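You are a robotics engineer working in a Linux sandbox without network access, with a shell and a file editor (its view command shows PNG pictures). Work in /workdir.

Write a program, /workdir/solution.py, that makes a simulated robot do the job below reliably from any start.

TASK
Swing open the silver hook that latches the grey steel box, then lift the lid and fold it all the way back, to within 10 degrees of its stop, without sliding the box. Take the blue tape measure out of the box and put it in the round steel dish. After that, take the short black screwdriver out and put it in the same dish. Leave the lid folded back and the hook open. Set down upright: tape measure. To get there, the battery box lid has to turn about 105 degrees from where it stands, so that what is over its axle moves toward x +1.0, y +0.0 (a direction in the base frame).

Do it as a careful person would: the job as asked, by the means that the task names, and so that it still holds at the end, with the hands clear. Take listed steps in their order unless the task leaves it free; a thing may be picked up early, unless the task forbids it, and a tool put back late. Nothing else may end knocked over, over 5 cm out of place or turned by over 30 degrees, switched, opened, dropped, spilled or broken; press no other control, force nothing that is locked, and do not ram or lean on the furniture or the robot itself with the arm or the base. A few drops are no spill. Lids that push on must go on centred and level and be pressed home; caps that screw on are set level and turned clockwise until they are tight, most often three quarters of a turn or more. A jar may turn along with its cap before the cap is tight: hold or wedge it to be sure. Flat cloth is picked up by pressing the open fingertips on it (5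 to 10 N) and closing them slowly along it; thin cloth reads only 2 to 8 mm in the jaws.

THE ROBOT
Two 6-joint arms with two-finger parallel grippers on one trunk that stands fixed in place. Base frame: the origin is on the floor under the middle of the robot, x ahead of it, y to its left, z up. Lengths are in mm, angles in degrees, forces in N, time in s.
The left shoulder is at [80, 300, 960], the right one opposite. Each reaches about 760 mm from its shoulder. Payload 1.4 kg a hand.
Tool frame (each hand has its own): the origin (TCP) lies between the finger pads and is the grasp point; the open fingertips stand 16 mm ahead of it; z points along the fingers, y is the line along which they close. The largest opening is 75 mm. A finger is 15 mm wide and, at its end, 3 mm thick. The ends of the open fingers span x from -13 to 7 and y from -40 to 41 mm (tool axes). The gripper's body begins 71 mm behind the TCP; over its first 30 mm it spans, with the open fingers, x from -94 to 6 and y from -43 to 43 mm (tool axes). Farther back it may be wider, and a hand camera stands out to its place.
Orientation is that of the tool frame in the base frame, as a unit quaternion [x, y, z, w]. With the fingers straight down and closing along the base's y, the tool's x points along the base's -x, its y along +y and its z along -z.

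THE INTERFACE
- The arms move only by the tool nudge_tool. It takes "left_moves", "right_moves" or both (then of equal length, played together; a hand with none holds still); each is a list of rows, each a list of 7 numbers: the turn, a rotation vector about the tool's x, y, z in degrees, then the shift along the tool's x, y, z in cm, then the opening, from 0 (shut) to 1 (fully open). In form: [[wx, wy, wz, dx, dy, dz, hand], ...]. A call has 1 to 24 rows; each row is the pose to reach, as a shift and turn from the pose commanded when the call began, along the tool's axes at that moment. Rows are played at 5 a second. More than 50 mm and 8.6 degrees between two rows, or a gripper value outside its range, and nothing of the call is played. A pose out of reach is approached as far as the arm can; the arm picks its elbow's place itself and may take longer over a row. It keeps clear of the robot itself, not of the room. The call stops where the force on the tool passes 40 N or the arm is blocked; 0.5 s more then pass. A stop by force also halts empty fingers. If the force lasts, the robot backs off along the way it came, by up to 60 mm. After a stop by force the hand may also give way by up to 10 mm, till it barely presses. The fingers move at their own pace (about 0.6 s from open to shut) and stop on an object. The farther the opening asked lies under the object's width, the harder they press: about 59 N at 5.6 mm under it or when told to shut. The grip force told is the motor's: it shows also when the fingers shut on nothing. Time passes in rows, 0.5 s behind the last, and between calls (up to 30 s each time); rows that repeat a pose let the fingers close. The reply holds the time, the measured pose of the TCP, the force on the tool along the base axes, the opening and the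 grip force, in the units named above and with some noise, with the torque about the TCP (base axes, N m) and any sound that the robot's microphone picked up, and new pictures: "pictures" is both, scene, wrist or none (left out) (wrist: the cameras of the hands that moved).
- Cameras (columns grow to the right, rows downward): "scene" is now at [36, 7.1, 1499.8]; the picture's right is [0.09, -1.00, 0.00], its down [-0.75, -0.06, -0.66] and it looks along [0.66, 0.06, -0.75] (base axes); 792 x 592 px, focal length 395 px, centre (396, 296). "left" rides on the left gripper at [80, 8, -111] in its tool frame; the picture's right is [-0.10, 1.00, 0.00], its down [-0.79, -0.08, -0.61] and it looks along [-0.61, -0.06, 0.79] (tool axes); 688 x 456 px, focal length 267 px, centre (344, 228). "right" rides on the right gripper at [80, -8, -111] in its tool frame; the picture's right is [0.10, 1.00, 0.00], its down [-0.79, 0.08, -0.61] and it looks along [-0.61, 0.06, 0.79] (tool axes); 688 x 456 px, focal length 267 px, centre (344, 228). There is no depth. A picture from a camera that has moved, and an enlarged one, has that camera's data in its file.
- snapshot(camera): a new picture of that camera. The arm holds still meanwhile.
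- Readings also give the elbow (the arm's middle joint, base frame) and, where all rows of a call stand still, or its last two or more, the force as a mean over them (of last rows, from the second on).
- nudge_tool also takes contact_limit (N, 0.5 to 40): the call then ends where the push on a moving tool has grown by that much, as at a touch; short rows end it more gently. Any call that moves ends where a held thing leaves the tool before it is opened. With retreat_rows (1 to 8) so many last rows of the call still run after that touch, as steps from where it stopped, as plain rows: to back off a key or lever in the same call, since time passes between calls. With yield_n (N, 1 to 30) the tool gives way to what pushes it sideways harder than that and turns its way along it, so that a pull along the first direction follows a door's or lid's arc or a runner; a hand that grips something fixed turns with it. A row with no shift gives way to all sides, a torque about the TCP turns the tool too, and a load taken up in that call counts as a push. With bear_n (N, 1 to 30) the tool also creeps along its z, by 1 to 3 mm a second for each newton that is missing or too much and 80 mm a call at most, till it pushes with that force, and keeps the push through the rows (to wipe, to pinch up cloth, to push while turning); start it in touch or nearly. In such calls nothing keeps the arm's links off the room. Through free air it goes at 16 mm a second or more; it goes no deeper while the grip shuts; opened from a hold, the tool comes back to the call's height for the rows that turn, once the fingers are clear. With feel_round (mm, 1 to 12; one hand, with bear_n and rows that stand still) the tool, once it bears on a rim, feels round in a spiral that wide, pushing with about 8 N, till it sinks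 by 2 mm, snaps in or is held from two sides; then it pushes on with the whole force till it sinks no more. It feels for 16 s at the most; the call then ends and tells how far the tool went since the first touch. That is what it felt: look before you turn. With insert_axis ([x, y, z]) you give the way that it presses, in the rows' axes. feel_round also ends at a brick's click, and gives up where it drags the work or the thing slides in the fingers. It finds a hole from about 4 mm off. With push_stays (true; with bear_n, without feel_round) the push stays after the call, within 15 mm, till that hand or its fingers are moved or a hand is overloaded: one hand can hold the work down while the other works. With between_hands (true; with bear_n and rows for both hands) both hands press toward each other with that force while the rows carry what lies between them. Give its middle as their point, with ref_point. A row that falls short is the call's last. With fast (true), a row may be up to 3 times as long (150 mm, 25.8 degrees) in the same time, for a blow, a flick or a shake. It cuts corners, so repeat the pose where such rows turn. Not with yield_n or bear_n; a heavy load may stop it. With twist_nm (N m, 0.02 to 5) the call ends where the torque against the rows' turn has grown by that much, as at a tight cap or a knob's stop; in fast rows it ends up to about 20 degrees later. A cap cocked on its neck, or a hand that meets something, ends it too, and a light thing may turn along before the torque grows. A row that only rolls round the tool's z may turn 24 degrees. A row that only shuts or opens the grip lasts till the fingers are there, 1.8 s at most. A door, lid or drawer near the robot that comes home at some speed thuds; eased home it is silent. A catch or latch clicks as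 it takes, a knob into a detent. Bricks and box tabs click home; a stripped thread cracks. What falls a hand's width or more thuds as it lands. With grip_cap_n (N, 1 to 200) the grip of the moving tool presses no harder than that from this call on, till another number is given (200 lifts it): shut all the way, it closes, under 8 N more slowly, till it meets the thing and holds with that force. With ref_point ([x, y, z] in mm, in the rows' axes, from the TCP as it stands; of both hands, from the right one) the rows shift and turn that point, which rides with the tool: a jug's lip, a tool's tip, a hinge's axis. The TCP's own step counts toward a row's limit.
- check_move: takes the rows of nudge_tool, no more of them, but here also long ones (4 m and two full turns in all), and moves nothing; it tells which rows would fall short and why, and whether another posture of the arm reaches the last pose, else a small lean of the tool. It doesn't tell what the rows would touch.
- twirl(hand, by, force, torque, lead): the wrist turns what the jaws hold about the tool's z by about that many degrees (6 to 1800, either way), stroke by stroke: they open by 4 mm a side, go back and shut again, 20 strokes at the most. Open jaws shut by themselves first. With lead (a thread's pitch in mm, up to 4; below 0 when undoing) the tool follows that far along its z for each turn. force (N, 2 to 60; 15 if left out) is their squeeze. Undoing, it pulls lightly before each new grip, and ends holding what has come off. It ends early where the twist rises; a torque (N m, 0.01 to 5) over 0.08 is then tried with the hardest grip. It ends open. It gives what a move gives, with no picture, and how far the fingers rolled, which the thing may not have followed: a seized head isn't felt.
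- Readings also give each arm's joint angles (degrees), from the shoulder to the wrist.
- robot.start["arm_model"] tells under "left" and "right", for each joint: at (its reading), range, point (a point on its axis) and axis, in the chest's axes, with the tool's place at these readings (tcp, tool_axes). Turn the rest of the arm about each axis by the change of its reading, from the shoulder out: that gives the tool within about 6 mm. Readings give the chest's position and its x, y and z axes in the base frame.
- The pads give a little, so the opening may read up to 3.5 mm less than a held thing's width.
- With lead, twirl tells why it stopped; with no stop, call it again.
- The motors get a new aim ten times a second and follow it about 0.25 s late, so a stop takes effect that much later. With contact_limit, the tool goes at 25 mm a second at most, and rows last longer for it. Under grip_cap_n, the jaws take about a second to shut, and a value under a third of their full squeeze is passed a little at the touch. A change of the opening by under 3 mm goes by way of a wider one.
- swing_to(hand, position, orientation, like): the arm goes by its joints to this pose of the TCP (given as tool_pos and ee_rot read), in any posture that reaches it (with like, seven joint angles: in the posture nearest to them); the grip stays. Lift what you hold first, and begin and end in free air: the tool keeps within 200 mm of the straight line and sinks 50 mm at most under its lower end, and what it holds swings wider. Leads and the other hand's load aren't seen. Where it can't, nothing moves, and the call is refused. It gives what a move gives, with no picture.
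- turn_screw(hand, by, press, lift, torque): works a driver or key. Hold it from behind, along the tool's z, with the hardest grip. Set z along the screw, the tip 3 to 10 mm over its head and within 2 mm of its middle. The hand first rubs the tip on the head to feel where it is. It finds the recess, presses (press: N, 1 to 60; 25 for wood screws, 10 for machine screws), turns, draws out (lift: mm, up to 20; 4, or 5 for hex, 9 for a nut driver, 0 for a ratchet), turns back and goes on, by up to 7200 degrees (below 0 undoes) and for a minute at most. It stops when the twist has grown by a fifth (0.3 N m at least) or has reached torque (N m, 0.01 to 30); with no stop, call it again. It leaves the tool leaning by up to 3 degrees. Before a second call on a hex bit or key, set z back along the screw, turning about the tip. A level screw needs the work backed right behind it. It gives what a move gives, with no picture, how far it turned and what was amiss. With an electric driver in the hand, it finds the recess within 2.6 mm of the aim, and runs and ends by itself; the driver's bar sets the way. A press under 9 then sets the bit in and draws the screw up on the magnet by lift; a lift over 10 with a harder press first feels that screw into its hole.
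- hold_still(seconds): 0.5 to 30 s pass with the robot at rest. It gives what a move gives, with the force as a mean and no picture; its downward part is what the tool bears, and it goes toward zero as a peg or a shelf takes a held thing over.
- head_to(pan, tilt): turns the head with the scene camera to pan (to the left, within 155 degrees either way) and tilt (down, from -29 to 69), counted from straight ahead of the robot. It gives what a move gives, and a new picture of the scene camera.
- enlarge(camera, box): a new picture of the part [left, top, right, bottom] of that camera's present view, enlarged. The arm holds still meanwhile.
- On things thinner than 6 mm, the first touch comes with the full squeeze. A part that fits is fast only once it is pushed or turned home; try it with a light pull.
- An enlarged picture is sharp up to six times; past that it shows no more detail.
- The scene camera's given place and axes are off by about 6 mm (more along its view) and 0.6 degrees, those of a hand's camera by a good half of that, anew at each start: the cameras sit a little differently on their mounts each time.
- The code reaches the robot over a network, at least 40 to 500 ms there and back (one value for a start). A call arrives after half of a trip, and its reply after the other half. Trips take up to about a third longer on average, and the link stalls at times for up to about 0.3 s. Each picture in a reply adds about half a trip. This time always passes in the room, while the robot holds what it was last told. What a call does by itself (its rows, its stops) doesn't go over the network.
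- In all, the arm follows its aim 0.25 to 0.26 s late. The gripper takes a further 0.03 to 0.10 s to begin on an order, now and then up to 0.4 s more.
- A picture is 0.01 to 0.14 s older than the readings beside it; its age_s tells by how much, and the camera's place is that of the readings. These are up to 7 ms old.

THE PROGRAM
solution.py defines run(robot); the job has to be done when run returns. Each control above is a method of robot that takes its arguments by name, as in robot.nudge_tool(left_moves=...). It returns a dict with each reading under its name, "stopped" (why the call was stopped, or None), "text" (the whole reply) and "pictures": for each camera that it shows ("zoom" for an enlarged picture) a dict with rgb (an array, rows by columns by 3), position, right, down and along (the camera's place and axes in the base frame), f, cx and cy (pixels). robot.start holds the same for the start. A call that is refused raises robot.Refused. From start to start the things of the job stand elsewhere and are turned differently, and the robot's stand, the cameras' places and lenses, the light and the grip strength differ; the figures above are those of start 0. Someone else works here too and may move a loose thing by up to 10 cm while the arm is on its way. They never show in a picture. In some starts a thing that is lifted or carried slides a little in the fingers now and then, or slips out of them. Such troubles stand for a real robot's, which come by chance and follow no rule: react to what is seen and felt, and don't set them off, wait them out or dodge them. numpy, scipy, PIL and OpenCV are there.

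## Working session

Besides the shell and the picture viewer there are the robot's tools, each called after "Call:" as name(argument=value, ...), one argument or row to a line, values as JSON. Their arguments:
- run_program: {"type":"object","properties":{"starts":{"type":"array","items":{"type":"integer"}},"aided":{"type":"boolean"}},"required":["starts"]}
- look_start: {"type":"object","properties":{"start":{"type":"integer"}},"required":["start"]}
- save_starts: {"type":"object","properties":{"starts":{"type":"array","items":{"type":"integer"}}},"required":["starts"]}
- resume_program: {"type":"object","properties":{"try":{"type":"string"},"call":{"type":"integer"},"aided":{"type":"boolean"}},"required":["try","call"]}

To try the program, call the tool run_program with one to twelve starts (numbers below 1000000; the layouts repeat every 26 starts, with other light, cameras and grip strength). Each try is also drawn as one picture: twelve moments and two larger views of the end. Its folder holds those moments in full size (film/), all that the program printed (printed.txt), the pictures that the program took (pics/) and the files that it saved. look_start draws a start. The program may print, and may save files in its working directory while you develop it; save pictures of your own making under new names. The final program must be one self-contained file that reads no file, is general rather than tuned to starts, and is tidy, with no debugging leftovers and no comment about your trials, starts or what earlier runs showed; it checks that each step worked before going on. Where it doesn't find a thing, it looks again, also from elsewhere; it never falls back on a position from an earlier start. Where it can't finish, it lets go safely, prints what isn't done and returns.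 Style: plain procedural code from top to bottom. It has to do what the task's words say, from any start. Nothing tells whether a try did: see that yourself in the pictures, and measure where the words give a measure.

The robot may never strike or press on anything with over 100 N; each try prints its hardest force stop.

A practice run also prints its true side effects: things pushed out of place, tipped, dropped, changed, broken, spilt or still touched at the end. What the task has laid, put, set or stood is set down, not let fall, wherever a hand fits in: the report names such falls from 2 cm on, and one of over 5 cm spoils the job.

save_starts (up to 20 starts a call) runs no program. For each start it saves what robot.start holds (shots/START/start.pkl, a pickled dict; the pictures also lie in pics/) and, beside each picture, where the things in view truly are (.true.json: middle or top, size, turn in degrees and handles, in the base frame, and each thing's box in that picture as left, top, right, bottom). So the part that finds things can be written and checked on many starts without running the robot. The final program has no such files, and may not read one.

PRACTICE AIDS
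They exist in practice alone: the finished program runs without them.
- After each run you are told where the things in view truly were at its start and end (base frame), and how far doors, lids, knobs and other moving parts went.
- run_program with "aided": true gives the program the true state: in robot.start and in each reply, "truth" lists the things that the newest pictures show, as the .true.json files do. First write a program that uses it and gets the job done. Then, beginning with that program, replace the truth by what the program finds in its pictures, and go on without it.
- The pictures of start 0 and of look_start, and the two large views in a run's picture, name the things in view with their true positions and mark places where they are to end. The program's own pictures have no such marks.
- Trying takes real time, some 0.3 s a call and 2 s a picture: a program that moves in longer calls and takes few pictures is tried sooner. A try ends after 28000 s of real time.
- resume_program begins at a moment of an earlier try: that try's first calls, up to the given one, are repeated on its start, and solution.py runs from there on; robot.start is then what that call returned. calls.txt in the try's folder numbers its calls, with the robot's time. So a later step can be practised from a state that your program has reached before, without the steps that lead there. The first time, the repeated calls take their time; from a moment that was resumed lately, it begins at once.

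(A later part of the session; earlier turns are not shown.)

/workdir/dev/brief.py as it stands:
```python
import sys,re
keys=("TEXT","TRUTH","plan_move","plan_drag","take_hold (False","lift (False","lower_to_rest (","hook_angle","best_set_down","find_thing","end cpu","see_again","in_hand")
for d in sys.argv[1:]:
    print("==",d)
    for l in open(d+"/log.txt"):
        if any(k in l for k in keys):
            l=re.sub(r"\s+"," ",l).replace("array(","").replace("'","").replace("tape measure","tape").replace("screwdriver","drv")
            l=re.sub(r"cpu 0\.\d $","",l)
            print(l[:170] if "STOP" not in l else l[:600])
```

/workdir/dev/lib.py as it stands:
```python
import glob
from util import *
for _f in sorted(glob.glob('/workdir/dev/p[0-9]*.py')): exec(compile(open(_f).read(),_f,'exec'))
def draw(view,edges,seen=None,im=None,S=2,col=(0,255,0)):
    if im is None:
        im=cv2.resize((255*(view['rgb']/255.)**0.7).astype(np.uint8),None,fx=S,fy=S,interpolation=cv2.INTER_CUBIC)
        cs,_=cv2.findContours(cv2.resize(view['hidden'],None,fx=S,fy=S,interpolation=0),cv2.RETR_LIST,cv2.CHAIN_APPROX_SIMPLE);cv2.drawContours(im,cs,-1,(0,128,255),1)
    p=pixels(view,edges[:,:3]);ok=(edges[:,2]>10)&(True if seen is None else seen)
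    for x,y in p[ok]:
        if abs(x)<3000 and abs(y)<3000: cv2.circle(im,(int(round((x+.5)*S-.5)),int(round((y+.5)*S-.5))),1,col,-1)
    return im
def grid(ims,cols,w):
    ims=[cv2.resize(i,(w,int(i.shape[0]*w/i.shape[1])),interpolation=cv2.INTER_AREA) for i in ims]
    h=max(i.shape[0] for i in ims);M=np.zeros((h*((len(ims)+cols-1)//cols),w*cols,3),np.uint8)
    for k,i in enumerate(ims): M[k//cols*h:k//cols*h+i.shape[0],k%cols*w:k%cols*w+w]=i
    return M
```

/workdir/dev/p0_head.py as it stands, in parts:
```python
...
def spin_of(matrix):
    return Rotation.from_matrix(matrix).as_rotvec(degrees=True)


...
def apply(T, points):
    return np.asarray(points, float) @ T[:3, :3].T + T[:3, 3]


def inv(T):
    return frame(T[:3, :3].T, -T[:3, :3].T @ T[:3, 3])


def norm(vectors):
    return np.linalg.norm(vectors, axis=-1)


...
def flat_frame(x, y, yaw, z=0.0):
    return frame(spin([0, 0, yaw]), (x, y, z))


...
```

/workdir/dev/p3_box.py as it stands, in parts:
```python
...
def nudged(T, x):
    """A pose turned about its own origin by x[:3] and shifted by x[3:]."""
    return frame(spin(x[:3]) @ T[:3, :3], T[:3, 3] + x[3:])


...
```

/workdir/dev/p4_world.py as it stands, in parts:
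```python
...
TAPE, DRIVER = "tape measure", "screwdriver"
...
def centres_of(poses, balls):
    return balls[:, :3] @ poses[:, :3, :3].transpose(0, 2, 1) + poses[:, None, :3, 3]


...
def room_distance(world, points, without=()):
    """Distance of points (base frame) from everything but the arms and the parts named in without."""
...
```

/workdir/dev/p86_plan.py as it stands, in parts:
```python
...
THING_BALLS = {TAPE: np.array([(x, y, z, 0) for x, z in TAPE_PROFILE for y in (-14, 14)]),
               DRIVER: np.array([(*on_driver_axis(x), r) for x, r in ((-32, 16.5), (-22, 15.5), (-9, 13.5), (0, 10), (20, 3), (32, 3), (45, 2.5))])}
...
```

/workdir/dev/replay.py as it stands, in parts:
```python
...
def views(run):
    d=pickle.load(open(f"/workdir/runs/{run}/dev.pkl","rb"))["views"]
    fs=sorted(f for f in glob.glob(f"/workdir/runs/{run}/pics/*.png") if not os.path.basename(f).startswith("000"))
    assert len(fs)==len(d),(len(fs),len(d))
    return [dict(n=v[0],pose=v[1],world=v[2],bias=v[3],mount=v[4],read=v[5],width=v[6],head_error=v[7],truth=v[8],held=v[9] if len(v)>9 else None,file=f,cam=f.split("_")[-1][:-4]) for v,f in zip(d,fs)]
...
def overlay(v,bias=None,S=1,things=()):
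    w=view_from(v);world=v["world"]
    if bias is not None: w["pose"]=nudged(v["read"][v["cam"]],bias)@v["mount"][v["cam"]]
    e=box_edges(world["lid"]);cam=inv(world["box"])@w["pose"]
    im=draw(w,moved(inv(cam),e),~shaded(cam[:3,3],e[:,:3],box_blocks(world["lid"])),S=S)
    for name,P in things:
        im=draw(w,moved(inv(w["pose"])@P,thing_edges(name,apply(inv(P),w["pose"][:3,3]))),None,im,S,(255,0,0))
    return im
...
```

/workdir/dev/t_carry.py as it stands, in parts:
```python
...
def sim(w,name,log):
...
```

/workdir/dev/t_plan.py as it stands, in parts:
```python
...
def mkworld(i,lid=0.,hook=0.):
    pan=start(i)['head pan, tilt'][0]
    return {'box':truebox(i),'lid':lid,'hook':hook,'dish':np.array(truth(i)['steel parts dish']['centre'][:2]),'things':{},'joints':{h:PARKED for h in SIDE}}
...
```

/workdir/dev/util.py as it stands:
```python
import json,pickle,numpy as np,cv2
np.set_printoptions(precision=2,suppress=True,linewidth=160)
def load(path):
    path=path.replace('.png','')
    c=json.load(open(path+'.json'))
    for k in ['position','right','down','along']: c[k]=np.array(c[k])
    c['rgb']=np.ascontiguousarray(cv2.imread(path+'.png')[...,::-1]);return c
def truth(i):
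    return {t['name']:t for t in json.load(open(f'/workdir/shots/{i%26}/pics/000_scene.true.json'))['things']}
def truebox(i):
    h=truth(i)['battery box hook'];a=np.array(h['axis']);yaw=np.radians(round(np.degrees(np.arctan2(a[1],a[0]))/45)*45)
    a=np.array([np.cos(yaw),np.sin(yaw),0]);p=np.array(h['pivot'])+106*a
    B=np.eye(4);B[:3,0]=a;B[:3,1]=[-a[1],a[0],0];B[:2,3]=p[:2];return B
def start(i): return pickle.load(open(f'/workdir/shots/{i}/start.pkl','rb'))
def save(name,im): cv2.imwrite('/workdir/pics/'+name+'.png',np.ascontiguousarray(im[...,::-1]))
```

Call:
run_program(
  starts=[46,47,52,56,57,60],
  aided=true,
)

```text
start 46: the program ran to its end; ended at 397 s after 150 calls; force stops 0; side effects: none; picture: runs/016_start46/film.png
truly, at the start (base frame, mm): battery box hook middle [299.0, -693.0, 880.0], turned to 0.0 degrees (shut 0.0, open 70.0); battery box lid middle [192.0, -701.0, 904.0], turned to -0.0 degrees (shut 0.0, open 105.0); dish top [258.0, -299.0, 774.0], turned -68.0 degrees; steel parts dish middle [258.0, -299.0, 781.0], turned -68.0 degrees; steel battery box middle [190.0, -700.0, 821.0], turned 90.0 degrees; cell checker middle [-32.0, -640.0, 773.0], turned 98.0 degrees; small battery middle [-35.0, -770.0, 778.0], turned -2.0 degrees; battery lead middle [-128.0, -744.0, 774.0]; battery lead middle [-129.0, -751.0, 774.0]; 4 mm hex key middle [20.0, -885.0, 762.0], turned 110.0 degrees; charger's balance board middle [-164.0, -585.0, 772.0], turned 80.0 degrees; fireproof charging slab top [-170.0, -645.0, 766.0], turned 90.0 degrees; small battery's balance plug middle [-146.0, -794.0, 769.0], turned 100.0 degrees; small battery's power plug middle [-184.0, -738.0, 770.0], turned -100.0 degrees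; marker pen middle [32.0, -360.0, 769.0], turned 93.0 degrees; washer middle [-128.0, -448.0, 761.0], turned 90.0 degrees
truly, at the end (base frame, mm): battery box lid middle [42.0, -701.0, 980.0], turned to 105.0 degrees (shut 0.0, open 105.0); tape measure middle [276.0, -327.0, 807.0], turned -149.0 degrees; dish top [258.0, -299.0, 774.0], turned -68.0 degrees; stubby screwdriver middle [237.0, -297.0, 790.0], turned -122.0 degrees; steel parts dish middle [258.0, -299.0, 781.0], turned -68.0 degrees; current dial middle [-272.0, -588.0, 818.0], turned to 0.0 degrees (shut 0.0, open 120.0); mode dial middle [-272.0, -642.0, 818.0], turned to 0.0 degrees (shut 0.0, open 90.0); start key middle [-272.0, -548.0, 812.0], slid to -0.0 (shut 0.0, open 2.0); battery charger middle [-293.0, -600.0, 788.0], turned 90.0 degrees; balance board lead middle [-221.0, -525.0, 770.0]; charger's balance board middle [-164.0, -585.0, 772.0], turned 80.0 degrees; fireproof charging slab top [-170.0, -645.0, 766.0], turned 90.0 degrees; logger's switch middle [-496.0, -662.0, 802.0], slid to 0.0 (shut 0.0, open 10.0); small battery's power plug middle [-184.0, -738.0, 770.0], turned -100.0 degrees; battery charger cord middle [-359.0, -377.0, 771.0]; washer middle [-128.0, -448.0, 761.0], turned 90.0 degrees
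truly, parts that move: battery box hook turns from 0 (shut) to 70 (open) degrees: 0 at the start, 0 to 70 on the way, 70 at the end; battery box lid turns from 0 (shut) to 105 (open) degrees: -0 at the start, -0 to 105 on the way, 105 at the end; mode dial turns from 0 (shut) to 90 (open) degrees: 0 at the start, 0 to 0 on the way, 0 at the end; current dial turns from 0 (shut) to 120 (open) degrees: 0 at the start, 0 to 0 on the way, 0 at the end; start key slides from 0 (shut) to 2 (open) mm: -0 at the start, -0 to -0 on the way, -0 at the end; logger's switch slides from 0 (shut) to 10 (open) mm: 0 at the start, 0 to 0 on the way, 0 at the end
Done: hook open, lid folded back, tape measure and screwdriver in the dish.

start 47: the program ran to its end; ended at 828 s after 363 calls; force stops 0; side effects: none; picture: runs/016_start47/film.png
truly, at the start (base frame, mm): battery box hook middle [430.0, 137.0, 880.0], turned to 0.0 degrees (shut 0.0, open 70.0); battery box lid middle [500.0, 219.0, 904.0], turned to -0.0 degrees (shut 0.0, open 105.0); dish top [744.0, -66.0, 774.0], turned 50.0 degrees; steel parts dish middle [744.0, -66.0, 781.0], turned 50.0 degrees; sanding block middle [233.0, 445.0, 775.0], turned -45.0 degrees; spinner nut middle [277.0, 787.0, 874.0], turned -89.0 degrees; black propeller middle [288.0, 788.0, 874.0], turned -89.0 degrees; motor bell middle [311.0, 788.0, 874.0], turned to 0.0 degrees (shut 0.0, open 360.0); 4 mm hex key middle [491.0, 470.0, 762.0], turned -25.0 degrees; big battery middle [396.0, 707.0, 781.0], turned -167.0 degrees; steel battery box middle [502.0, 219.0, 821.0], turned -45.0 degrees; logger's USB plug middle [570.0, 571.0, 764.0], turned 141.0 degrees
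truly, at the end (base frame, mm): battery box hook middle [443.0, 124.0, 857.0], turned to 70.0 degrees (shut 0.0, open 70.0); battery box lid middle [606.0, 325.0, 980.0], turned to 105.0 degrees (shut 0.0, open 105.0); tape measure middle [625.0, -49.0, 793.0], turned 33.0 degrees; dish top [839.0, -44.0, 774.0], turned 51.0 degrees; stubby screwdriver middle [453.0, 255.0, 780.0], turned -45.0 degrees; steel parts dish middle [839.0, -44.0, 781.0], turned 51.0 degrees
truly, parts that move: battery box hook turns from 0 (shut) to 70 (open) degrees: 0 at the start, 0 to 70 on the way, 70 at the end; battery box lid turns from 0 (shut) to 105 (open) degrees: -0 at the start, -0 to 105 on the way, 105 at the end; motor bell turns from 0 (shut) to 360 (open) degrees: 0 at the start, 0 to 0 on the way, 0 at the end
Stopped: the tape measure cannot be taken to the dish. Not done: put the tape measure in the dish; put the screwdriver in the dish.

start 52: the program ran to its end; ended at 341 s after 152 calls; force stops 0; side effects: none; picture: runs/016_start52/film.png
truly, at the start (base frame, mm): battery box hook middle [451.0, 243.0, 880.0], turned to 0.0 degrees (shut 0.0, open 70.0); battery box lid middle [558.0, 251.0, 904.0], turned to -0.0 degrees (shut 0.0, open 105.0); dish top [501.0, -78.0, 774.0], turned 39.0 degrees; steel parts dish middle [501.0, -78.0, 781.0], turned 39.0 degrees; steel battery box middle [560.0, 250.0, 821.0], turned -90.0 degrees; sanding block middle [530.0, 600.0, 775.0], turned -90.0 degrees; marker pen middle [718.0, -90.0, 769.0], turned -87.0 degrees; small battery middle [785.0, 320.0, 778.0], turned 178.0 degrees; cell checker middle [782.0, 190.0, 773.0], turned -82.0 degrees; grey propeller middle [772.0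, -100.0, 765.0], turned -84.0 degrees
truly, at the end (base frame, mm): battery box hook middle [451.0, 224.0, 857.0], turned to 70.0 degrees (shut 0.0, open 70.0); battery box lid middle [708.0, 251.0, 980.0], turned to 105.0 degrees (shut 0.0, open 105.0); tape measure middle [508.0, -44.0, 807.0], turned -12.0 degrees; dish top [501.0, -78.0, 774.0], turned 39.0 degrees; stubby screwdriver middle [515.0, -88.0, 790.0], turned 21.0 degrees; steel parts dish middle [501.0, -78.0, 781.0], turned 39.0 degrees
truly, parts that move: battery box hook turns from 0 (shut) to 70 (open) degrees: 0 at the start, 0 to 70 on the way, 70 at the end; battery box lid turns from 0 (shut) to 105 (open) degrees: -0 at the start, -0 to 105 on the way, 105 at the end; cell key slides from 0 (shut) to 2 (open) mm: -0 at the start, -0 to -0 on the way, -0 at the end
Done: hook open, lid folded back, tape measure and screwdriver in the dish.

start 56: the program ran to its end; ended at 331 s after 156 calls; force stops 0; side effects: none; picture: runs/016_start56/film.png
truly, at the start (base frame, mm): battery box hook middle [491.0, 65.0, 880.0], turned to 0.0 degrees (shut 0.0, open 70.0); battery box lid middle [573.0, -5.0, 904.0], turned to -0.0 degrees (shut 0.0, open 105.0); tape measure middle [530.0, -35.0, 797.0], turned -135.0 degrees; dish top [346.0, -270.0, 774.0], turned 33.0 degrees; steel parts dish middle [346.0, -270.0, 781.0], turned 33.0 degrees; marker pen middle [444.0, -359.0, 769.0], turned -132.0 degrees; grey propeller middle [475.0, -404.0, 765.0], turned -129.0 degrees; orange propeller middle [521.0, -443.0, 765.0], turned -139.0 degrees; washer middle [487.0, -555.0, 761.0], turned -135.0 degrees; cell key middle [677.0, -199.0, 783.0], slid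 to -0.0 (shut 0.0, open 2.0); washer middle [521.0, -571.0, 761.0], turned -135.0 degrees; cell checker middle [687.0, -207.0, 773.0], turned -127.0 degrees; steel battery box middle [573.0, -7.0, 821.0], turned -135.0 degrees; charger's balance board middle [742.0, -339.0, 772.0], turned -145.0 degrees; fireproof charging slab top [788.0, -301.0, 766.0], turned -135.0 degrees; sanding block middle [799.0, 262.0, 775.0], turned -135.0 degrees
truly, at the end (base frame, mm): battery box hook middle [478.0, 52.0, 857.0], turned to 70.0 degrees (shut 0.0, open 70.0); battery box lid middle [678.0, -111.0, 980.0], turned to 105.0 degrees (shut 0.0, open 105.0); tape measure middle [364.0, -240.0, 807.0], turned 150.0 degrees; dish top [347.0, -270.0, 774.0], turned 33.0 degrees; stubby screwdriver middle [342.0, -280.0, 790.0], turned 137.0 degrees; steel parts dish middle [347.0, -270.0, 781.0], turned 33.0 degrees
truly, parts that move: battery box hook turns from 0 (shut) to 70 (open) degrees: 0 at the start, 0 to 70 on the way, 70 at the end; battery box lid turns from 0 (shut) to 105 (open) degrees: -0 at the start, -0 to 105 on the way, 105 at the end; cell key slides from 0 (shut) to 2 (open) mm: -0 at the start, -0 to -0 on the way, -0 at the end
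Done: hook open, lid folded back, tape measure and screwdriver in the dish.

start 57: the program ran to its end; ended at 320 s after 137 calls; force stops 0; side effects: none; picture: runs/016_start57/film.png
truly, at the start (base frame, mm): battery box hook middle [401.0, -207.0, 880.0], turned to 0.0 degrees (shut 0.0, open 70.0); battery box lid middle [508.0, -199.0, 904.0], turned to -0.0 degrees (shut 0.0, open 105.0); dish top [432.0, -565.0, 774.0], turned 170.0 degrees; steel parts dish middle [432.0, -565.0, 781.0], turned 170.0 degrees; sanding block middle [480.0, 150.0, 775.0], turned -90.0 degrees; steel battery box middle [510.0, -200.0, 821.0], turned -90.0 degrees; black propeller middle [761.0, 353.0, 874.0], turned -134.0 degrees; motor bell middle [777.0, 337.0, 874.0], turned to 0.0 degrees (shut 0.0, open 360.0); big battery middle [780.0, 220.0, 781.0], turned 148.0 degrees; cell checker middle [732.0, -260.0, 773.0], turned -82.0 degrees; 4 mm hex key middle [680.0, -15.0, 762.0], turned -70.0 degrees
truly, at the end (base frame, mm): battery box hook middle [401.0, -226.0, 857.0], turned to 70.0 degrees (shut 0.0, open 70.0); battery box lid middle [658.0, -199.0, 980.0], turned to 105.0 degrees (shut 0.0, open 105.0); tape measure middle [435.0, -597.0, 807.0], turned 0.0 degrees; dish top [432.0, -565.0, 774.0], turned 170.0 degrees; stubby screwdriver middle [426.0, -556.0, 790.0], turned -151.0 degrees; steel parts dish middle [432.0, -565.0, 781.0], turned 170.0 degrees
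truly, parts that move: battery box hook turns from 0 (shut) to 70 (open) degrees: 0 at the start, 0 to 70 on the way, 70 at the end; battery box lid turns from 0 (shut) to 105 (open) degrees: -0 at the start, -0 to 105 on the way, 105 at the end; motor bell turns from 0 (shut) to 360 (open) degrees: 0 at the start, 0 to 0 on the way, 0 at the end; cell key slides from 0 (shut) to 2 (open) mm: -0 at the start, -0 to -0 on the way, -0 at the end
Done: hook open, lid folded back, tape measure and screwdriver in the dish.

start 60: the program ran to its end; ended at 363 s after 178 calls; force stops 0; side effects: none; picture: runs/016_start60/film.png
truly, at the start (base frame, mm): battery box hook middle [430.0, -4.0, 880.0], turned to 0.0 degrees (shut 0.0, open 70.0); battery box lid middle [500.0, 78.0, 904.0], turned to -0.0 degrees (shut 0.0, open 105.0); dish top [704.0, -231.0, 774.0], turned -141.0 degrees; steel parts dish middle [704.0, -231.0, 781.0], turned -141.0 degrees; sanding block middle [233.0, 304.0, 775.0], turned -45.0 degrees; 4 mm hex key middle [491.0, 329.0, 762.0], turned -25.0 degrees; big battery middle [396.0, 566.0, 781.0], turned -167.0 degrees; steel battery box middle [502.0, 78.0, 821.0], turned -45.0 degrees; small battery middle [612.0, 286.0, 778.0], turned -137.0 degrees; black propeller middle [288.0, 646.0, 874.0], turned -89.0 degrees; balance wire middle [485.0, 602.0, 780.0]; balance wire middle [485.0, 602.0, 778.0]; battery lead middle [518.0, 595.0, 774.0]; battery lead middle [513.0, 600.0, 774.0]; controller board middle [426.0, 642.0, 784.0], turned 16.0 degrees; thrust stand middle [412.0, 673.0, 825.0], turned -45.0 degrees
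truly, at the end (base frame, mm): battery box hook middle [443.0, -17.0, 857.0], turned to 70.0 degrees (shut 0.0, open 70.0); battery box lid middle [606.0, 183.0, 980.0], turned to 105.0 degrees (shut 0.0, open 105.0); tape measure middle [722.0, -259.0, 807.0], turned 29.0 degrees; dish top [704.0, -231.0, 774.0], turned -141.0 degrees; stubby screwdriver middle [700.0, -210.0, 790.0], turned -144.0 degrees; steel parts dish middle [704.0, -231.0, 781.0], turned -141.0 degrees
truly, parts that move: battery box hook turns from 0 (shut) to 70 (open) degrees: 0 at the start, 0 to 70 on the way, 70 at the end; battery box lid turns from 0 (shut) to 105 (open) degrees: -0 at the start, -0 to 105 on the way, 105 at the end
Done: hook open, lid folded back, tape measure and screwdriver in the dish.
```

```bash
cd /workdir/runs; python ../dev/brief.py 016_start47 | grep -v "see_again\|find_thing" | cut -c1-150 | head -70; grep -c "" 016_start47/log.txt; grep -h "SLID" 016*/log.txt
```

```text
== 016_start47
[9 21s] TRUTH {hook: 0.0,  lid: -0.0, stee: [-31, -373, 760, 5] tilt 0, box: [502.0, 220.0, 45.0]} 
[33 82s] TRUTH {hook: 62.8} 
[33 82s] hook_angle 61.17425894251153 
[46 107s] TRUTH {hook: 70.0} 
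[46 107s] hook_angle 69.96793000381962 
[71 172s] TRUTH { lid: 105.0, tape: [-12, -51, 764, -90] tilt 1, stub: [-10, 59, 764, -90] tilt 0} 
[77 188s] plan_move {hand: left, opening: 75.0, score: -42.7, option: [180.0, 50.0, 0.0, -15.0, 0.0, 16.8], rest: True} cpu 7.6 
[91 234s] TRUTH {tape: [-11, -29, 844, -103] tilt 1} 
[91 234s] best_set_down {score: -37.4, option: [0.0, 0.0], rest: False} [-110. -270. 760. 135.] 
[94 244s] TRUTH {tape: [-123, -259, 845, -45] tilt 3} 
[94 244s] in_hand SLID tape [ 4.9 -0. 1.7] [-0.4 4.8 0. ] 
[94 244s] best_set_down {score: -38.9, option: [0.0, 0.0], rest: False} [-110. -270. 760. 135.] 
[96 249s] TRUTH {tape: [-124, -258, 858, -45] tilt 0} 
[98 255s] TRUTH {tape: [-111, -267, 781, -45] tilt 7} 
[107 265s] lower_to_rest (3.9, planned, [-112.3, -267.6, 797.4, 135.1])) 
[112 272s] TRUTH {tape: [-99, -281, 760, -43] tilt 1} 
[112 272s] plan_move {hand: right, opening: 58.0, score: -11.3, option: [180.0, 57.0, 0.0, 0.0, 1.0, 12.5], rest: False} cpu 1.0 
[123 311s] TRUTH {stee: [51, -425, 760, 6] tilt 0} 
[123 311s] take_hold (False, tape) cpu 5.3 
[123 311s] plan_move {hand: right, opening: 58.0, score: -13.6, option: [180.0, 57.0, -6.0, 0.0, 1.0, 12.5], rest: False} 
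[138 340s] TRUTH {tape: [-120, -269, 842, -45] tilt 5} 
[138 340s] in_hand SLID tape [ 6.2 -0. -0.3] [ 0.3 -1.2 -0.7] 
[138 340s] best_set_down {score: -6.5, option: [0.0, 10.0], rest: False} [ -21.3 -346.1 774. 134.8] 
[140 346s] TRUTH {tape: [-41, -320, 869, -44] tilt 7} 
[143 353s] TRUTH {tape: [-30, -337, 823, -44] tilt 8} 
[143 353s] in_hand SLID tape [4.3 0.2 3.1] [0.4 6.9 0.7] 
[143 353s] best_set_down {score: -3.6, option: [0.0, 0.0], rest: False} [ -52.5 -399.5 774. 164.8] 
[145 357s] TRUTH {tape: [-84, -393, 861, -16] tilt 2} 
[145 357s] in_hand SLID tape [ 5. -0.2 -0.1] [-0.3 4.3 -0.8] 
[148 362s] best_set_down None None 
[148 362s] best_set_down {score: -3.5, option: [0.0, -10.0], rest: False} [-110. -270. 760. 165.] 
[150 366s] TRUTH {tape: [-135, -274, 848, -15] tilt 23} 
[153 376s] TRUTH {tape: [-119, -267, 797, -14] tilt 5} 
[163 388s] lower_to_rest (-5.5, planned, [-114.4, -269.3, 826.8, 163.2])) 
[168 394s] TRUTH {tape: [-104, -273, 760, -15] tilt 1} 
[168 394s] plan_move None cpu 1.8 
[168 394s] plan_drag {hand: right, opening: 58.0, score: -2.0, option: [180.0, 40.0, 0.0, 0.0, 0.0, 17.0], rest: False} cpu 2.7 
[190 442s] TRUTH {tape: [-104, -274, 760, -15] tilt 1} 
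[198 453s] plan_move None cpu 2.2 
[198 453s] plan_drag {hand: right, opening: 58.0, score: -2.0, option: [0.0, 40.0, 0.0, 0.0, 0.0, 17.0], rest: False} cpu 2.6 
[220 510s] TRUTH {tape: [-103, -274, 760, -14] tilt 1} 
[228 521s] plan_move None cpu 2.5 
[228 521s] plan_drag {hand: right, opening: 58.0, score: -2.0, option: [0.0, 40.0, 0.0, 0.0, 0.0, 17.0], rest: False} cpu 3.0 
[250 577s] TRUTH {tape: [-103, -275, 760, -13] tilt 1} 
[258 588s] plan_move None cpu 2.4 
[258 588s] plan_drag {hand: right, opening: 58.0, score: -2.0, option: [0.0, 40.0, 0.0, 0.0, 0.0, 17.0], rest: False} cpu 2.6 
[285 650s] plan_move None cpu 1.7 
[285 650s] plan_drag {hand: right, opening: 58.0, score: -2.0, option: [0.0, 40.0, 0.0, 0.0, 0.0, 17.0], rest: False} cpu 2.2 
[306 704s] TRUTH {tape: [-104, -277, 760, -12] tilt 1} 
[314 715s] plan_move None cpu 1.9 
[314 715s] plan_drag {hand: right, opening: 58.0, score: -2.0, option: [0.0, 40.0, 0.0, 0.0, 0.0, 17.0], rest: False} cpu 2.4 
[342 777s] plan_move None cpu 2.1 
[342 777s] plan_drag {hand: right, opening: 58.0, score: -2.0, option: [0.0, 40.0, 0.0, 0.0, 0.0, 17.0], rest: False} cpu 2.1 
[363 828s] end cpu 191 
864
[94 244s]   in_hand SLID tape measure [ 4.9 -0.   1.7] [-0.4  4.8  0. ]
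[138 340s]   in_hand SLID tape measure [ 6.2 -0.  -0.3] [ 0.3 -1.2 -0.7]
[143 353s]   in_hand SLID tape measure [4.3 0.2 3.1] [0.4 6.9 0.7]
[145 357s]   in_hand SLID tape measure [ 5.  -0.2 -0.1] [-0.3  4.3 -0.8]
[83 217s]   in_hand SLID tape measure [-0.9  0.  -7.1] [0.8 0.4 0.3]
```

```bash
cd /workdir/runs; python ../dev/brief.py 016_start46 016_start52 016_start56 016_start57 016_start60 | grep -v "see_again (.*\[\|hook\|best_set_down\|find_thing (.*\[" | cut -c1-135; grep -c hold_still 016*/calls.txt
```

```text
== 016_start46
[59 142s] TRUTH { lid: 105.0, tape: [-12, -50, 764, -90] tilt 1, stub: [-11, 60, 764, -90] tilt 0} 
[65 158s] plan_move {hand: right, opening: 58.0, score: -0.5, option: [180.0, 0.0, 0.0, 0.0, 0.0, 13.0], rest: False} cpu 3.6 
[78 197s] TRUTH {tape: [-13, -49, 848, -91] tilt 1} 
[81 206s] TRUTH {tape: [-94, -378, 925, 31] tilt 1} 
[83 211s] TRUTH {tape: [-93, -378, 925, 31] tilt 1} 
[85 216s] TRUTH {tape: [-90, -374, 823, 31] tilt 1} 
[95 230s] lower_to_rest (-4.8, planned, [ -74.9, -369.7, 811. , 30.4])) 
[100 239s] TRUTH {tape: [-87, -373, 774, 31] tilt 1} 
[100 239s] plan_move {hand: right, opening: 58.0, score: -12.9, option: [180.0, 20.0, 0.0, 0.0, 0.0, 13.4], rest: False} cpu 16.1 
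[104 267s] see_again (drv, None) 
[104 267s] take_hold (False, drv) cpu 2.3 
[111 287s] plan_move {hand: right, opening: 58.0, score: -11.2, option: [180.0, 20.0, 0.0, 0.0, 0.0, 13.4], rest: False} cpu 14.0 
[115 316s] see_again (drv, None) 
[125 336s] TRUTH {stub: [-9, 50, 847, -88] tilt 2} 
[128 349s] TRUTH {stub: [-32, -418, 919, 61] tilt 23} 
[128 349s] see_again (tape, None) 
[130 355s] TRUTH {stub: [-48, -409, 815, 63] tilt 15} 
[140 370s] lower_to_rest (-5.3, planned, [ -52.2, -426.7, 795.9, 63.8])) 
[145 378s] TRUTH {stub: [-48, -403, 768, 58] tilt 22} 
[150 396s] end cpu 100 
== 016_start52
[53 117s] TRUTH { lid: 105.0, tape: [-11, -50, 764, -90] tilt 1, stub: [-11, 60, 764, -90] tilt 0, stee: [-60, -328, 760, 39] tilt 0, b
[59 129s] plan_move {hand: left, opening: 58.0, score: -3.2, option: [180.0, 30.0, -6.0, 0.0, 0.0, 16.8], rest: False} cpu 3.3 
[71 162s] TRUTH {tape: [-25, -40, 845, -90] tilt 1} 
[73 168s] TRUTH {tape: [-70, -306, 875, -15] tilt 4} 
[75 173s] TRUTH {tape: [-57, -296, 822, -15] tilt 3} 
[85 183s] lower_to_rest (-1.8, planned, [ -55.5, -295.1, 808.6, 165.3])) 
[90 188s] TRUTH {tape: [-50, -299, 774, -15] tilt 1} 
[90 188s] plan_move {hand: left, opening: 58.0, score: -15.7, option: [180.0, 30.0, 6.0, 0.0, 0.0, 10.6], rest: False} cpu 17.4 
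[97 221s] TRUTH {stub: [-14, -27, 764, -64] tilt 0} 
[97 221s] see_again (drv, None) 
[98 224s] take_hold (False, drv) cpu 3.1 
[105 237s] plan_move {hand: left, opening: 58.0, score: -19.0, option: [0.0, 40.0, 0.0, -15.0, 0.0, 13.4], rest: False} cpu 14.9 
[118 278s] TRUTH {stub: [-21, -13, 845, -67] tilt 1} 
[121 286s] TRUTH {stub: [-87, -338, 856, 30] tilt 20} 
[123 294s] TRUTH {stub: [-61, -335, 818, 34] tilt 14} 
[135 307s] lower_to_rest (-3.1, planned, [ -89.6, -362.1, 794.6, -149.9])) 
[140 313s] TRUTH {tape: [-53, -294, 774, -12] tilt 1, stub: [-46, -338, 774, 21] tilt 0} 
[140 313s] see_again (drv, None) 
[148 333s] find_thing (drv, None) cpu 2.9 
[152 341s] end cpu 107 
== 016_start56
[75 155s] TRUTH { lid: 105.0, stub: [-10, 59, 764, -90] tilt 0} 
[81 169s] plan_move {hand: right, opening: 58.0, score: -15.0, option: [0.0, 20.0, -6.0, 15.0, 2.0, 16.0], rest: False} cpu 3.9 
[100 216s] TRUTH {tape: [-14, -66, 845, -75] tilt 4} 
[102 223s] TRUTH {tape: [7, -327, 917, -164] tilt 17} 
[104 228s] TRUTH {tape: [14, -319, 817, -165] tilt 2} 
[114 239s] lower_to_rest (-5.8, planned, [ 11.6, -318. , 829.5, -164.6])) 
[119 245s] TRUTH {tape: [17, -313, 774, -165] tilt 1, stee: [26, -346, 760, 78] tilt 0} 
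[119 245s] plan_move {hand: right, opening: 58.0, score: -14.7, option: [180.0, 50.0, 6.0, 0.0, 0.0, 10.6], rest: False} cpu 13.8 
[133 281s] TRUTH {stub: [-15, 37, 847, -90] tilt 0} 
[137 295s] TRUTH {stub: [18, -427, 893, -154] tilt 43} 
[139 303s] TRUTH {stub: [24, -386, 807, -164] tilt 30} 
[147 312s] lower_to_rest (-1.7, planned, [ 45.4, -373.2, 799.1, 176.4])) 
[152 318s] TRUTH {stub: [29, -356, 774, -178] tilt 0} 
[156 330s] end cpu 89 
== 016_start57
[59 160s] TRUTH { lid: 105.0, tape: [-11, -50, 764, -90] tilt 1, stub: [-11, 60, 764, -90] tilt 0} 
[65 175s] plan_move {hand: right, opening: 58.0, score: -0.5, option: [180.0, 10.0, 0.0, 0.0, 0.0, 14.7], rest: False} cpu 2.8 
[81 211s] TRUTH {tape: [-12, -49, 849, -90] tilt 0} 
[83 217s] TRUTH {tape: [-81, -378, 905, 0] tilt 2} 
[83 217s] in_hand SLID tape [-0.9 0. -7.1] [0.8 0.4 0.3] 
[85 221s] TRUTH {tape: [-84, -397, 904, 0] tilt 2} 
[87 225s] TRUTH {tape: [-79, -401, 817, 0] tilt 2} 
[96 236s] lower_to_rest (5.6, planned, [ -81.8, -398.3, 803.1, -179.9])) 
[101 242s] TRUTH {tape: [-76, -397, 774, 0] tilt 1} 
[101 242s] plan_move {hand: right, opening: 58.0, score: -10.0, option: [180.0, 20.0, 0.0, 0.0, 0.0, 13.4], rest: False} cpu 9.4 
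[114 275s] TRUTH {stub: [-13, 54, 848, -90] tilt 1} 
[117 285s] TRUTH {stub: [-126, -298, 905, -153] tilt 24} 
[119 292s] TRUTH {stub: [-100, -336, 813, -149] tilt 21} 
[119 292s] see_again (tape, None) 
[128 302s] lower_to_rest (-3.3, planned, [ -75.2, -338.8, 799.8, -143.1])) 
[133 309s] TRUTH {stub: [-85, -356, 774, -151] tilt 0} 
[137 320s] end cpu 75 
== 016_start60
[66 144s] TRUTH { lid: 105.0, tape: [-11, -50, 764, -90] tilt 1, stub: [-10, 59, 764, -90] tilt 0} 
[72 157s] plan_move {hand: right, opening: 58.0, score: -11.8, option: [180.0, 50.0, -6.0, 15.0, 1.0, 16.8], rest: False} cpu 2.6 
[89 199s] TRUTH {tape: [-27, -33, 843, -77] tilt 4} 
[92 208s] TRUTH {tape: [-116, -384, 885, -17] tilt 2} 
[94 212s] TRUTH {tape: [-97, -390, 821, -16] tilt 1} 
[100 219s] lower_to_rest (17.1, planned, [ -96.2, -391.5, 817.9, 164.6])) 
[103 222s] TRUTH {tape: [-101, -384, 861, -16] tilt 1} 
[105 226s] TRUTH {tape: [-97, -389, 819, -16] tilt 1} 
[116 238s] lower_to_rest (-2.7, planned, [ -96. , -391.4, 817.9, 164.6])) 
[121 243s] TRUTH {tape: [-83, -394, 774, -16] tilt 1} 
[121 243s] plan_move {hand: right, opening: 58.0, score: -20.1, option: [180.0, 40.0, 6.0, -15.0, 0.0, 10.6], rest: False} cpu 4.6 
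[128 262s] TRUTH {stub: [30, 108, 764, -82] tilt 0} 
[128 262s] see_again (drv, None) 
[129 265s] take_hold (False, drv) cpu 2.8 
[137 282s] plan_move {hand: right, opening: 75.0, score: -20.0, option: [180.0, 50.0, 6.0, -30.0, 0.0, 9.7], rest: False} cpu 3.4 
[155 322s] TRUTH {stub: [2, 106, 841, -103] tilt 1} 
[158 331s] TRUTH {stub: [-63, -301, 868, 175] tilt 16} 
[160 335s] TRUTH {stub: [-62, -327, 809, 173] tilt 17} 
[169 345s] lower_to_rest (2.1, planned, [ -54. , -340.9, 799.1, -176.4])) 
[174 351s] TRUTH {stub: [-64, -344, 768, 171] tilt 22} 
[178 363s] end cpu 81 
016_start46/calls.txt:1
016_start47/calls.txt:0
016_start52/calls.txt:0
016_start56/calls.txt:1
016_start57/calls.txt:0
016_start60/calls.txt:0
```

```bash
cd /workdir/dev; cat t_carry.py; sed -n '1,14p' t_plan.py; python - <<'E'
from lib import *
seen={}
for i in range(26):
    B=truebox(i);d=np.array(truth(i)['steel parts dish']['centre'])
    print(i,B[:2,3].round(),round(np.degrees(np.arctan2(B[1,0],B[0,0]))),apply(inv(B),d)[:2].round(),round(min(norm(d[:2]-(80,s*300)) for s in(1,-1))),end=" | " if i%3<2 else "\n")
E
```

```text
from t_plan import *
import sys
def sim(w,name,log):
    for k in range(4):
        t=time.time();p=plan_move(w,name)
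        if p is None:
            p=plan_drag(w,name)
            if p is None: log.append("NONE");return False
            pt=apply(w["things"][name],GRIP_POINT[name])
            w["things"][name]=p["moves"][-1]@turn_about(pt,(0,0,p["yaw"]*(abs(p["yaw"])<=45)))@w["things"][name]
            S=inv(w["box"])@w["things"][name]
            log.append("drag %s %.0f %s->(%d,%d,%d) %.0fs"%(p["hand"][0],p["score"],p["option"].astype(int).tolist(),S[0,3],S[1,3],spin_of(S[:3,:3])[2],time.time()-t));continue
        way=best_set_down(w,p["hand"],name,p["held"],p["rests"] or spots_in_dish(w,name))
        if way is None: log.append("no way");return False
        w["things"][name]=way["spot"];S=inv(w["box"])@way["spot"]
        log.append("%s %.0f o%d%s->(%d,%d,%d) %.0f %.0fs"%(p["hand"][0],p["score"],p["opening"],str(p["option"].astype(int).tolist()).replace(" ",""),S[0,3],S[1,3],spin_of(S[:3,:3])[2],way["score"],time.time()-t))
        if p["rests"] is None: return True
if __name__=="__main__":
  for i in map(int,sys.argv[1:]):
    w=mkworld(i,105.,70.)
    w["things"]={TAPE:w["box"]@flat_frame(-11,-50,-90,764),DRIVER:w["box"]@flat_frame(-10,60,-90,764)}
    for name in (TAPE,DRIVER):
        log=[];sim(w,name,log);print("L%d"%i,name[:4]," | ".join(log),flush=True)
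from lib import *
import time
def mkworld(i,lid=0.,hook=0.):
    pan=start(i)['head pan, tilt'][0]
    return {'box':truebox(i),'lid':lid,'hook':hook,'dish':np.array(truth(i)['steel parts dish']['centre'][:2]),'things':{},'joints':{h:PARKED for h in SIDE}}
UNIQ=[0,1,3,4,5,6,8,11,15,17,19,20,21,22]
if __name__=='__main__':
  print(tool_at('left',PARKED)[:3,3],joints_for('left',tool_at('left',PARKED)))
  for i in UNIQ:
    w=mkworld(i);t=time.time()
    print(i,[(p['hand'],round(p['score']),p['option']) for p in [plan_hook(w,h) for h in SIDE] if p],'|',[(p['hand'],round(p['score']),p['option']) for p in [plan_lid(w,h) for h in SIDE] if p],'%.1f'%(time.time()-t))
0 [560. 250.] 0 [ -59. -328.] 476 | 1 [510.   0.] 0 [   4. -420.] 450 | 2 [560. 250.] 0 [ -89. -392.] 422
3 [610.   0.] 0 [ -19. -447.] 532 | 4 [573.  -7.] -45 [  26. -346.] 268 | 5 [ 510. -200.] 0 [ -78. -365.] 441
6 [432.   7.] 45 [ -82. -361.] 549 | 7 [573.  -7.] -45 [ -33. -405.] 185 | 8 [502.  78.] 45 [ -76. -361.] 628
9 [560. 250.] 0 [  32. -352.] 549 | 10 [573.  -7.] -45 [  36. -312.] 302 | 11 [502. -78.] -45 [  -4. -361.] 167
12 [573.  -7.] -45 [ -12. -361.] 234 | 13 [510.   0.] 0 [ -67. -365.] 369 | 14 [502.  78.] 45 [ -86. -375.] 628
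15 [573. -78.] -45 [ -18. -378.] 215 | 16 [573.  -7.] -45 [  15. -421.] 207 | 17 [610. 100.] 0 [   9. -404.] 539
18 [560. 250.] 0 [  28. -389.] 533 | 19 [ 560. -150.] 0 [ -46. -368.] 486 | 20 [ 190. -700.] 180 [ -68. -401.] 178
21 [502. 220.] 45 [ -31. -373.] 704 | 22 [ 502. -149.] -45 [ -29. -308.] 190 | 23 [560. 250.] 0 [  -4. -364.] 511
24 [573.  -7.] -45 [ -24. -426.] 175 | 25 [ 190. -700.] 180 [ -54. -355.] 170 | 
```

```bash
cd /workdir/dev; cat > t_mc.py <<'E'
from t_carry import *
def case(seed):
    rng=np.random.default_rng(seed)
    i=int(rng.integers(26));w=mkworld(i,105.,70.);B=w["box"]
    w["things"]={TAPE:B@flat_frame(-11,-50,-90,764),DRIVER:B@flat_frame(-10,60,-90,764)}
    what=(TAPE,DRIVER,"dish")[seed%3]
    while True:
        a=rng.uniform(0,2*np.pi);d=rng.uniform(55,100)*np.array([np.cos(a),np.sin(a),0])
        if what=="dish":
            p=w["dish"]+d[:2];l=apply(inv(B),(*p,0))
            if -100<l[0]<70 and l[1]<-278: w["dish"]=p;return i,w,what,l[:2].round(),None
        else:
            P=nudged(w["things"][what],np.r_[0,0,rng.uniform(-30,30),d]);balls=THING_BALLS[what]
            others=dict(w,things={k:v for k,v in w["things"].items() if what==TAPE and k==DRIVER})
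            l=apply(inv(B),P[:3,3])
            if abs(l[0])<95 and (room_distance(others,centres_of(P[None],balls),("floor",))-balls[:,3]).min()>3:
                return i,w,what,np.r_[l[:2],spin_of((inv(B)@P)[:3,:3])[2]].round(),P
if __name__=="__main__":
  for seed in (range(int(sys.argv[1]),int(sys.argv[2])) if len(sys.argv)==3 else map(int,sys.argv[2:])):
    i,w,what,l,P=case(seed);out=[]
    for name in (TAPE,DRIVER):
        if what==name: w["things"][name]=P
        if name==DRIVER and what==TAPE: continue
        log=[];ok=sim(w,name,log);out.append(" | ".join(log))
        if not ok: break
    print("ok  " if ok else "FAIL",seed,"L%d"%i,what[:4],l," || ".join(out),flush=True)
E
nohup python t_mc.py 0 90 > mc1.txt 2>&1 &
python - <<'E'
from replay import *
ims=[]
for run,ns,name,P in (("016_start46",(104,115),DRIVER,(-11,60,-90,764)),("016_start46",(128,),TAPE,(-87,-373,31,774)),("016_start52",(140,),DRIVER,(-46,-338,21,774)),("016_start57",(119,),TAPE,(-76,-397,0,774))):
    for v in views(run):
        if v["n"] in ns: ims.append(overlay(v,things=[(name,v["world"]["box"]@flat_frame(*P))]))
save("t",grid(ims,3,550))
E
grep -A8 "^\[104 " ../runs/016_start46/log.txt | cut -c1-150 | head -12
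```

```text
[104 267s]   hand_view  cpu 0.0
[104 267s]   fit locate_hand [ 0.2 -0.8  0.5 -3.6 -9.7 -4.5] share 0.80 n 199 se [0.2 0.2 0.2 0.4 1.2 0.2]
[104 267s]   fit locate_hand [ 0.2 -0.8  0.5 -3.6 -9.7 -4.5] share 0.80 n 199 se [0.2 0.2 0.2 0.4 1.2 0.2]
[104 267s]   fit locate_hand [ 0.2 -0.8  0.5 -3.6 -9.7 -4.5] share 0.80 n 199 se [0.2 0.2 0.2 0.4 1.2 0.2]
[104 267s]   fit locate_hand [ 0.2 -0.8  0.5 -3.6 -9.8 -4.5] share 0.81 n 199 se [0.2 0.2 0.2 0.4 1.2 0.2]
[104 267s]   fit_thing ('scre', array([-10.1,  59.5, 763.8, -90.4]), 0.71) cpu 0.1
[104 267s]   fit_thing ('scre', array([-10.1,  59.5, 763.8, -90.4]), 0.71) cpu 0.1
[104 267s]   see_again ('screwdriver', None) cpu 0.3
[104 267s]   take_hold (False, 'screwdriver') cpu 2.3
[104 267s]   free_path 3 cpu 1.8
[105 275s] travel<park r at [ 171.6  213.4 1262.6] lag [-2.   3.4 -5.8] F [-0.6  2.1 -0.2] w 58.0 
[106 280s] travel<park r at [ 484.5  -99.2 1059.8] lag [-0.   2.2  0.8] F [3.9 4.3 3.8] w 58.0 
```

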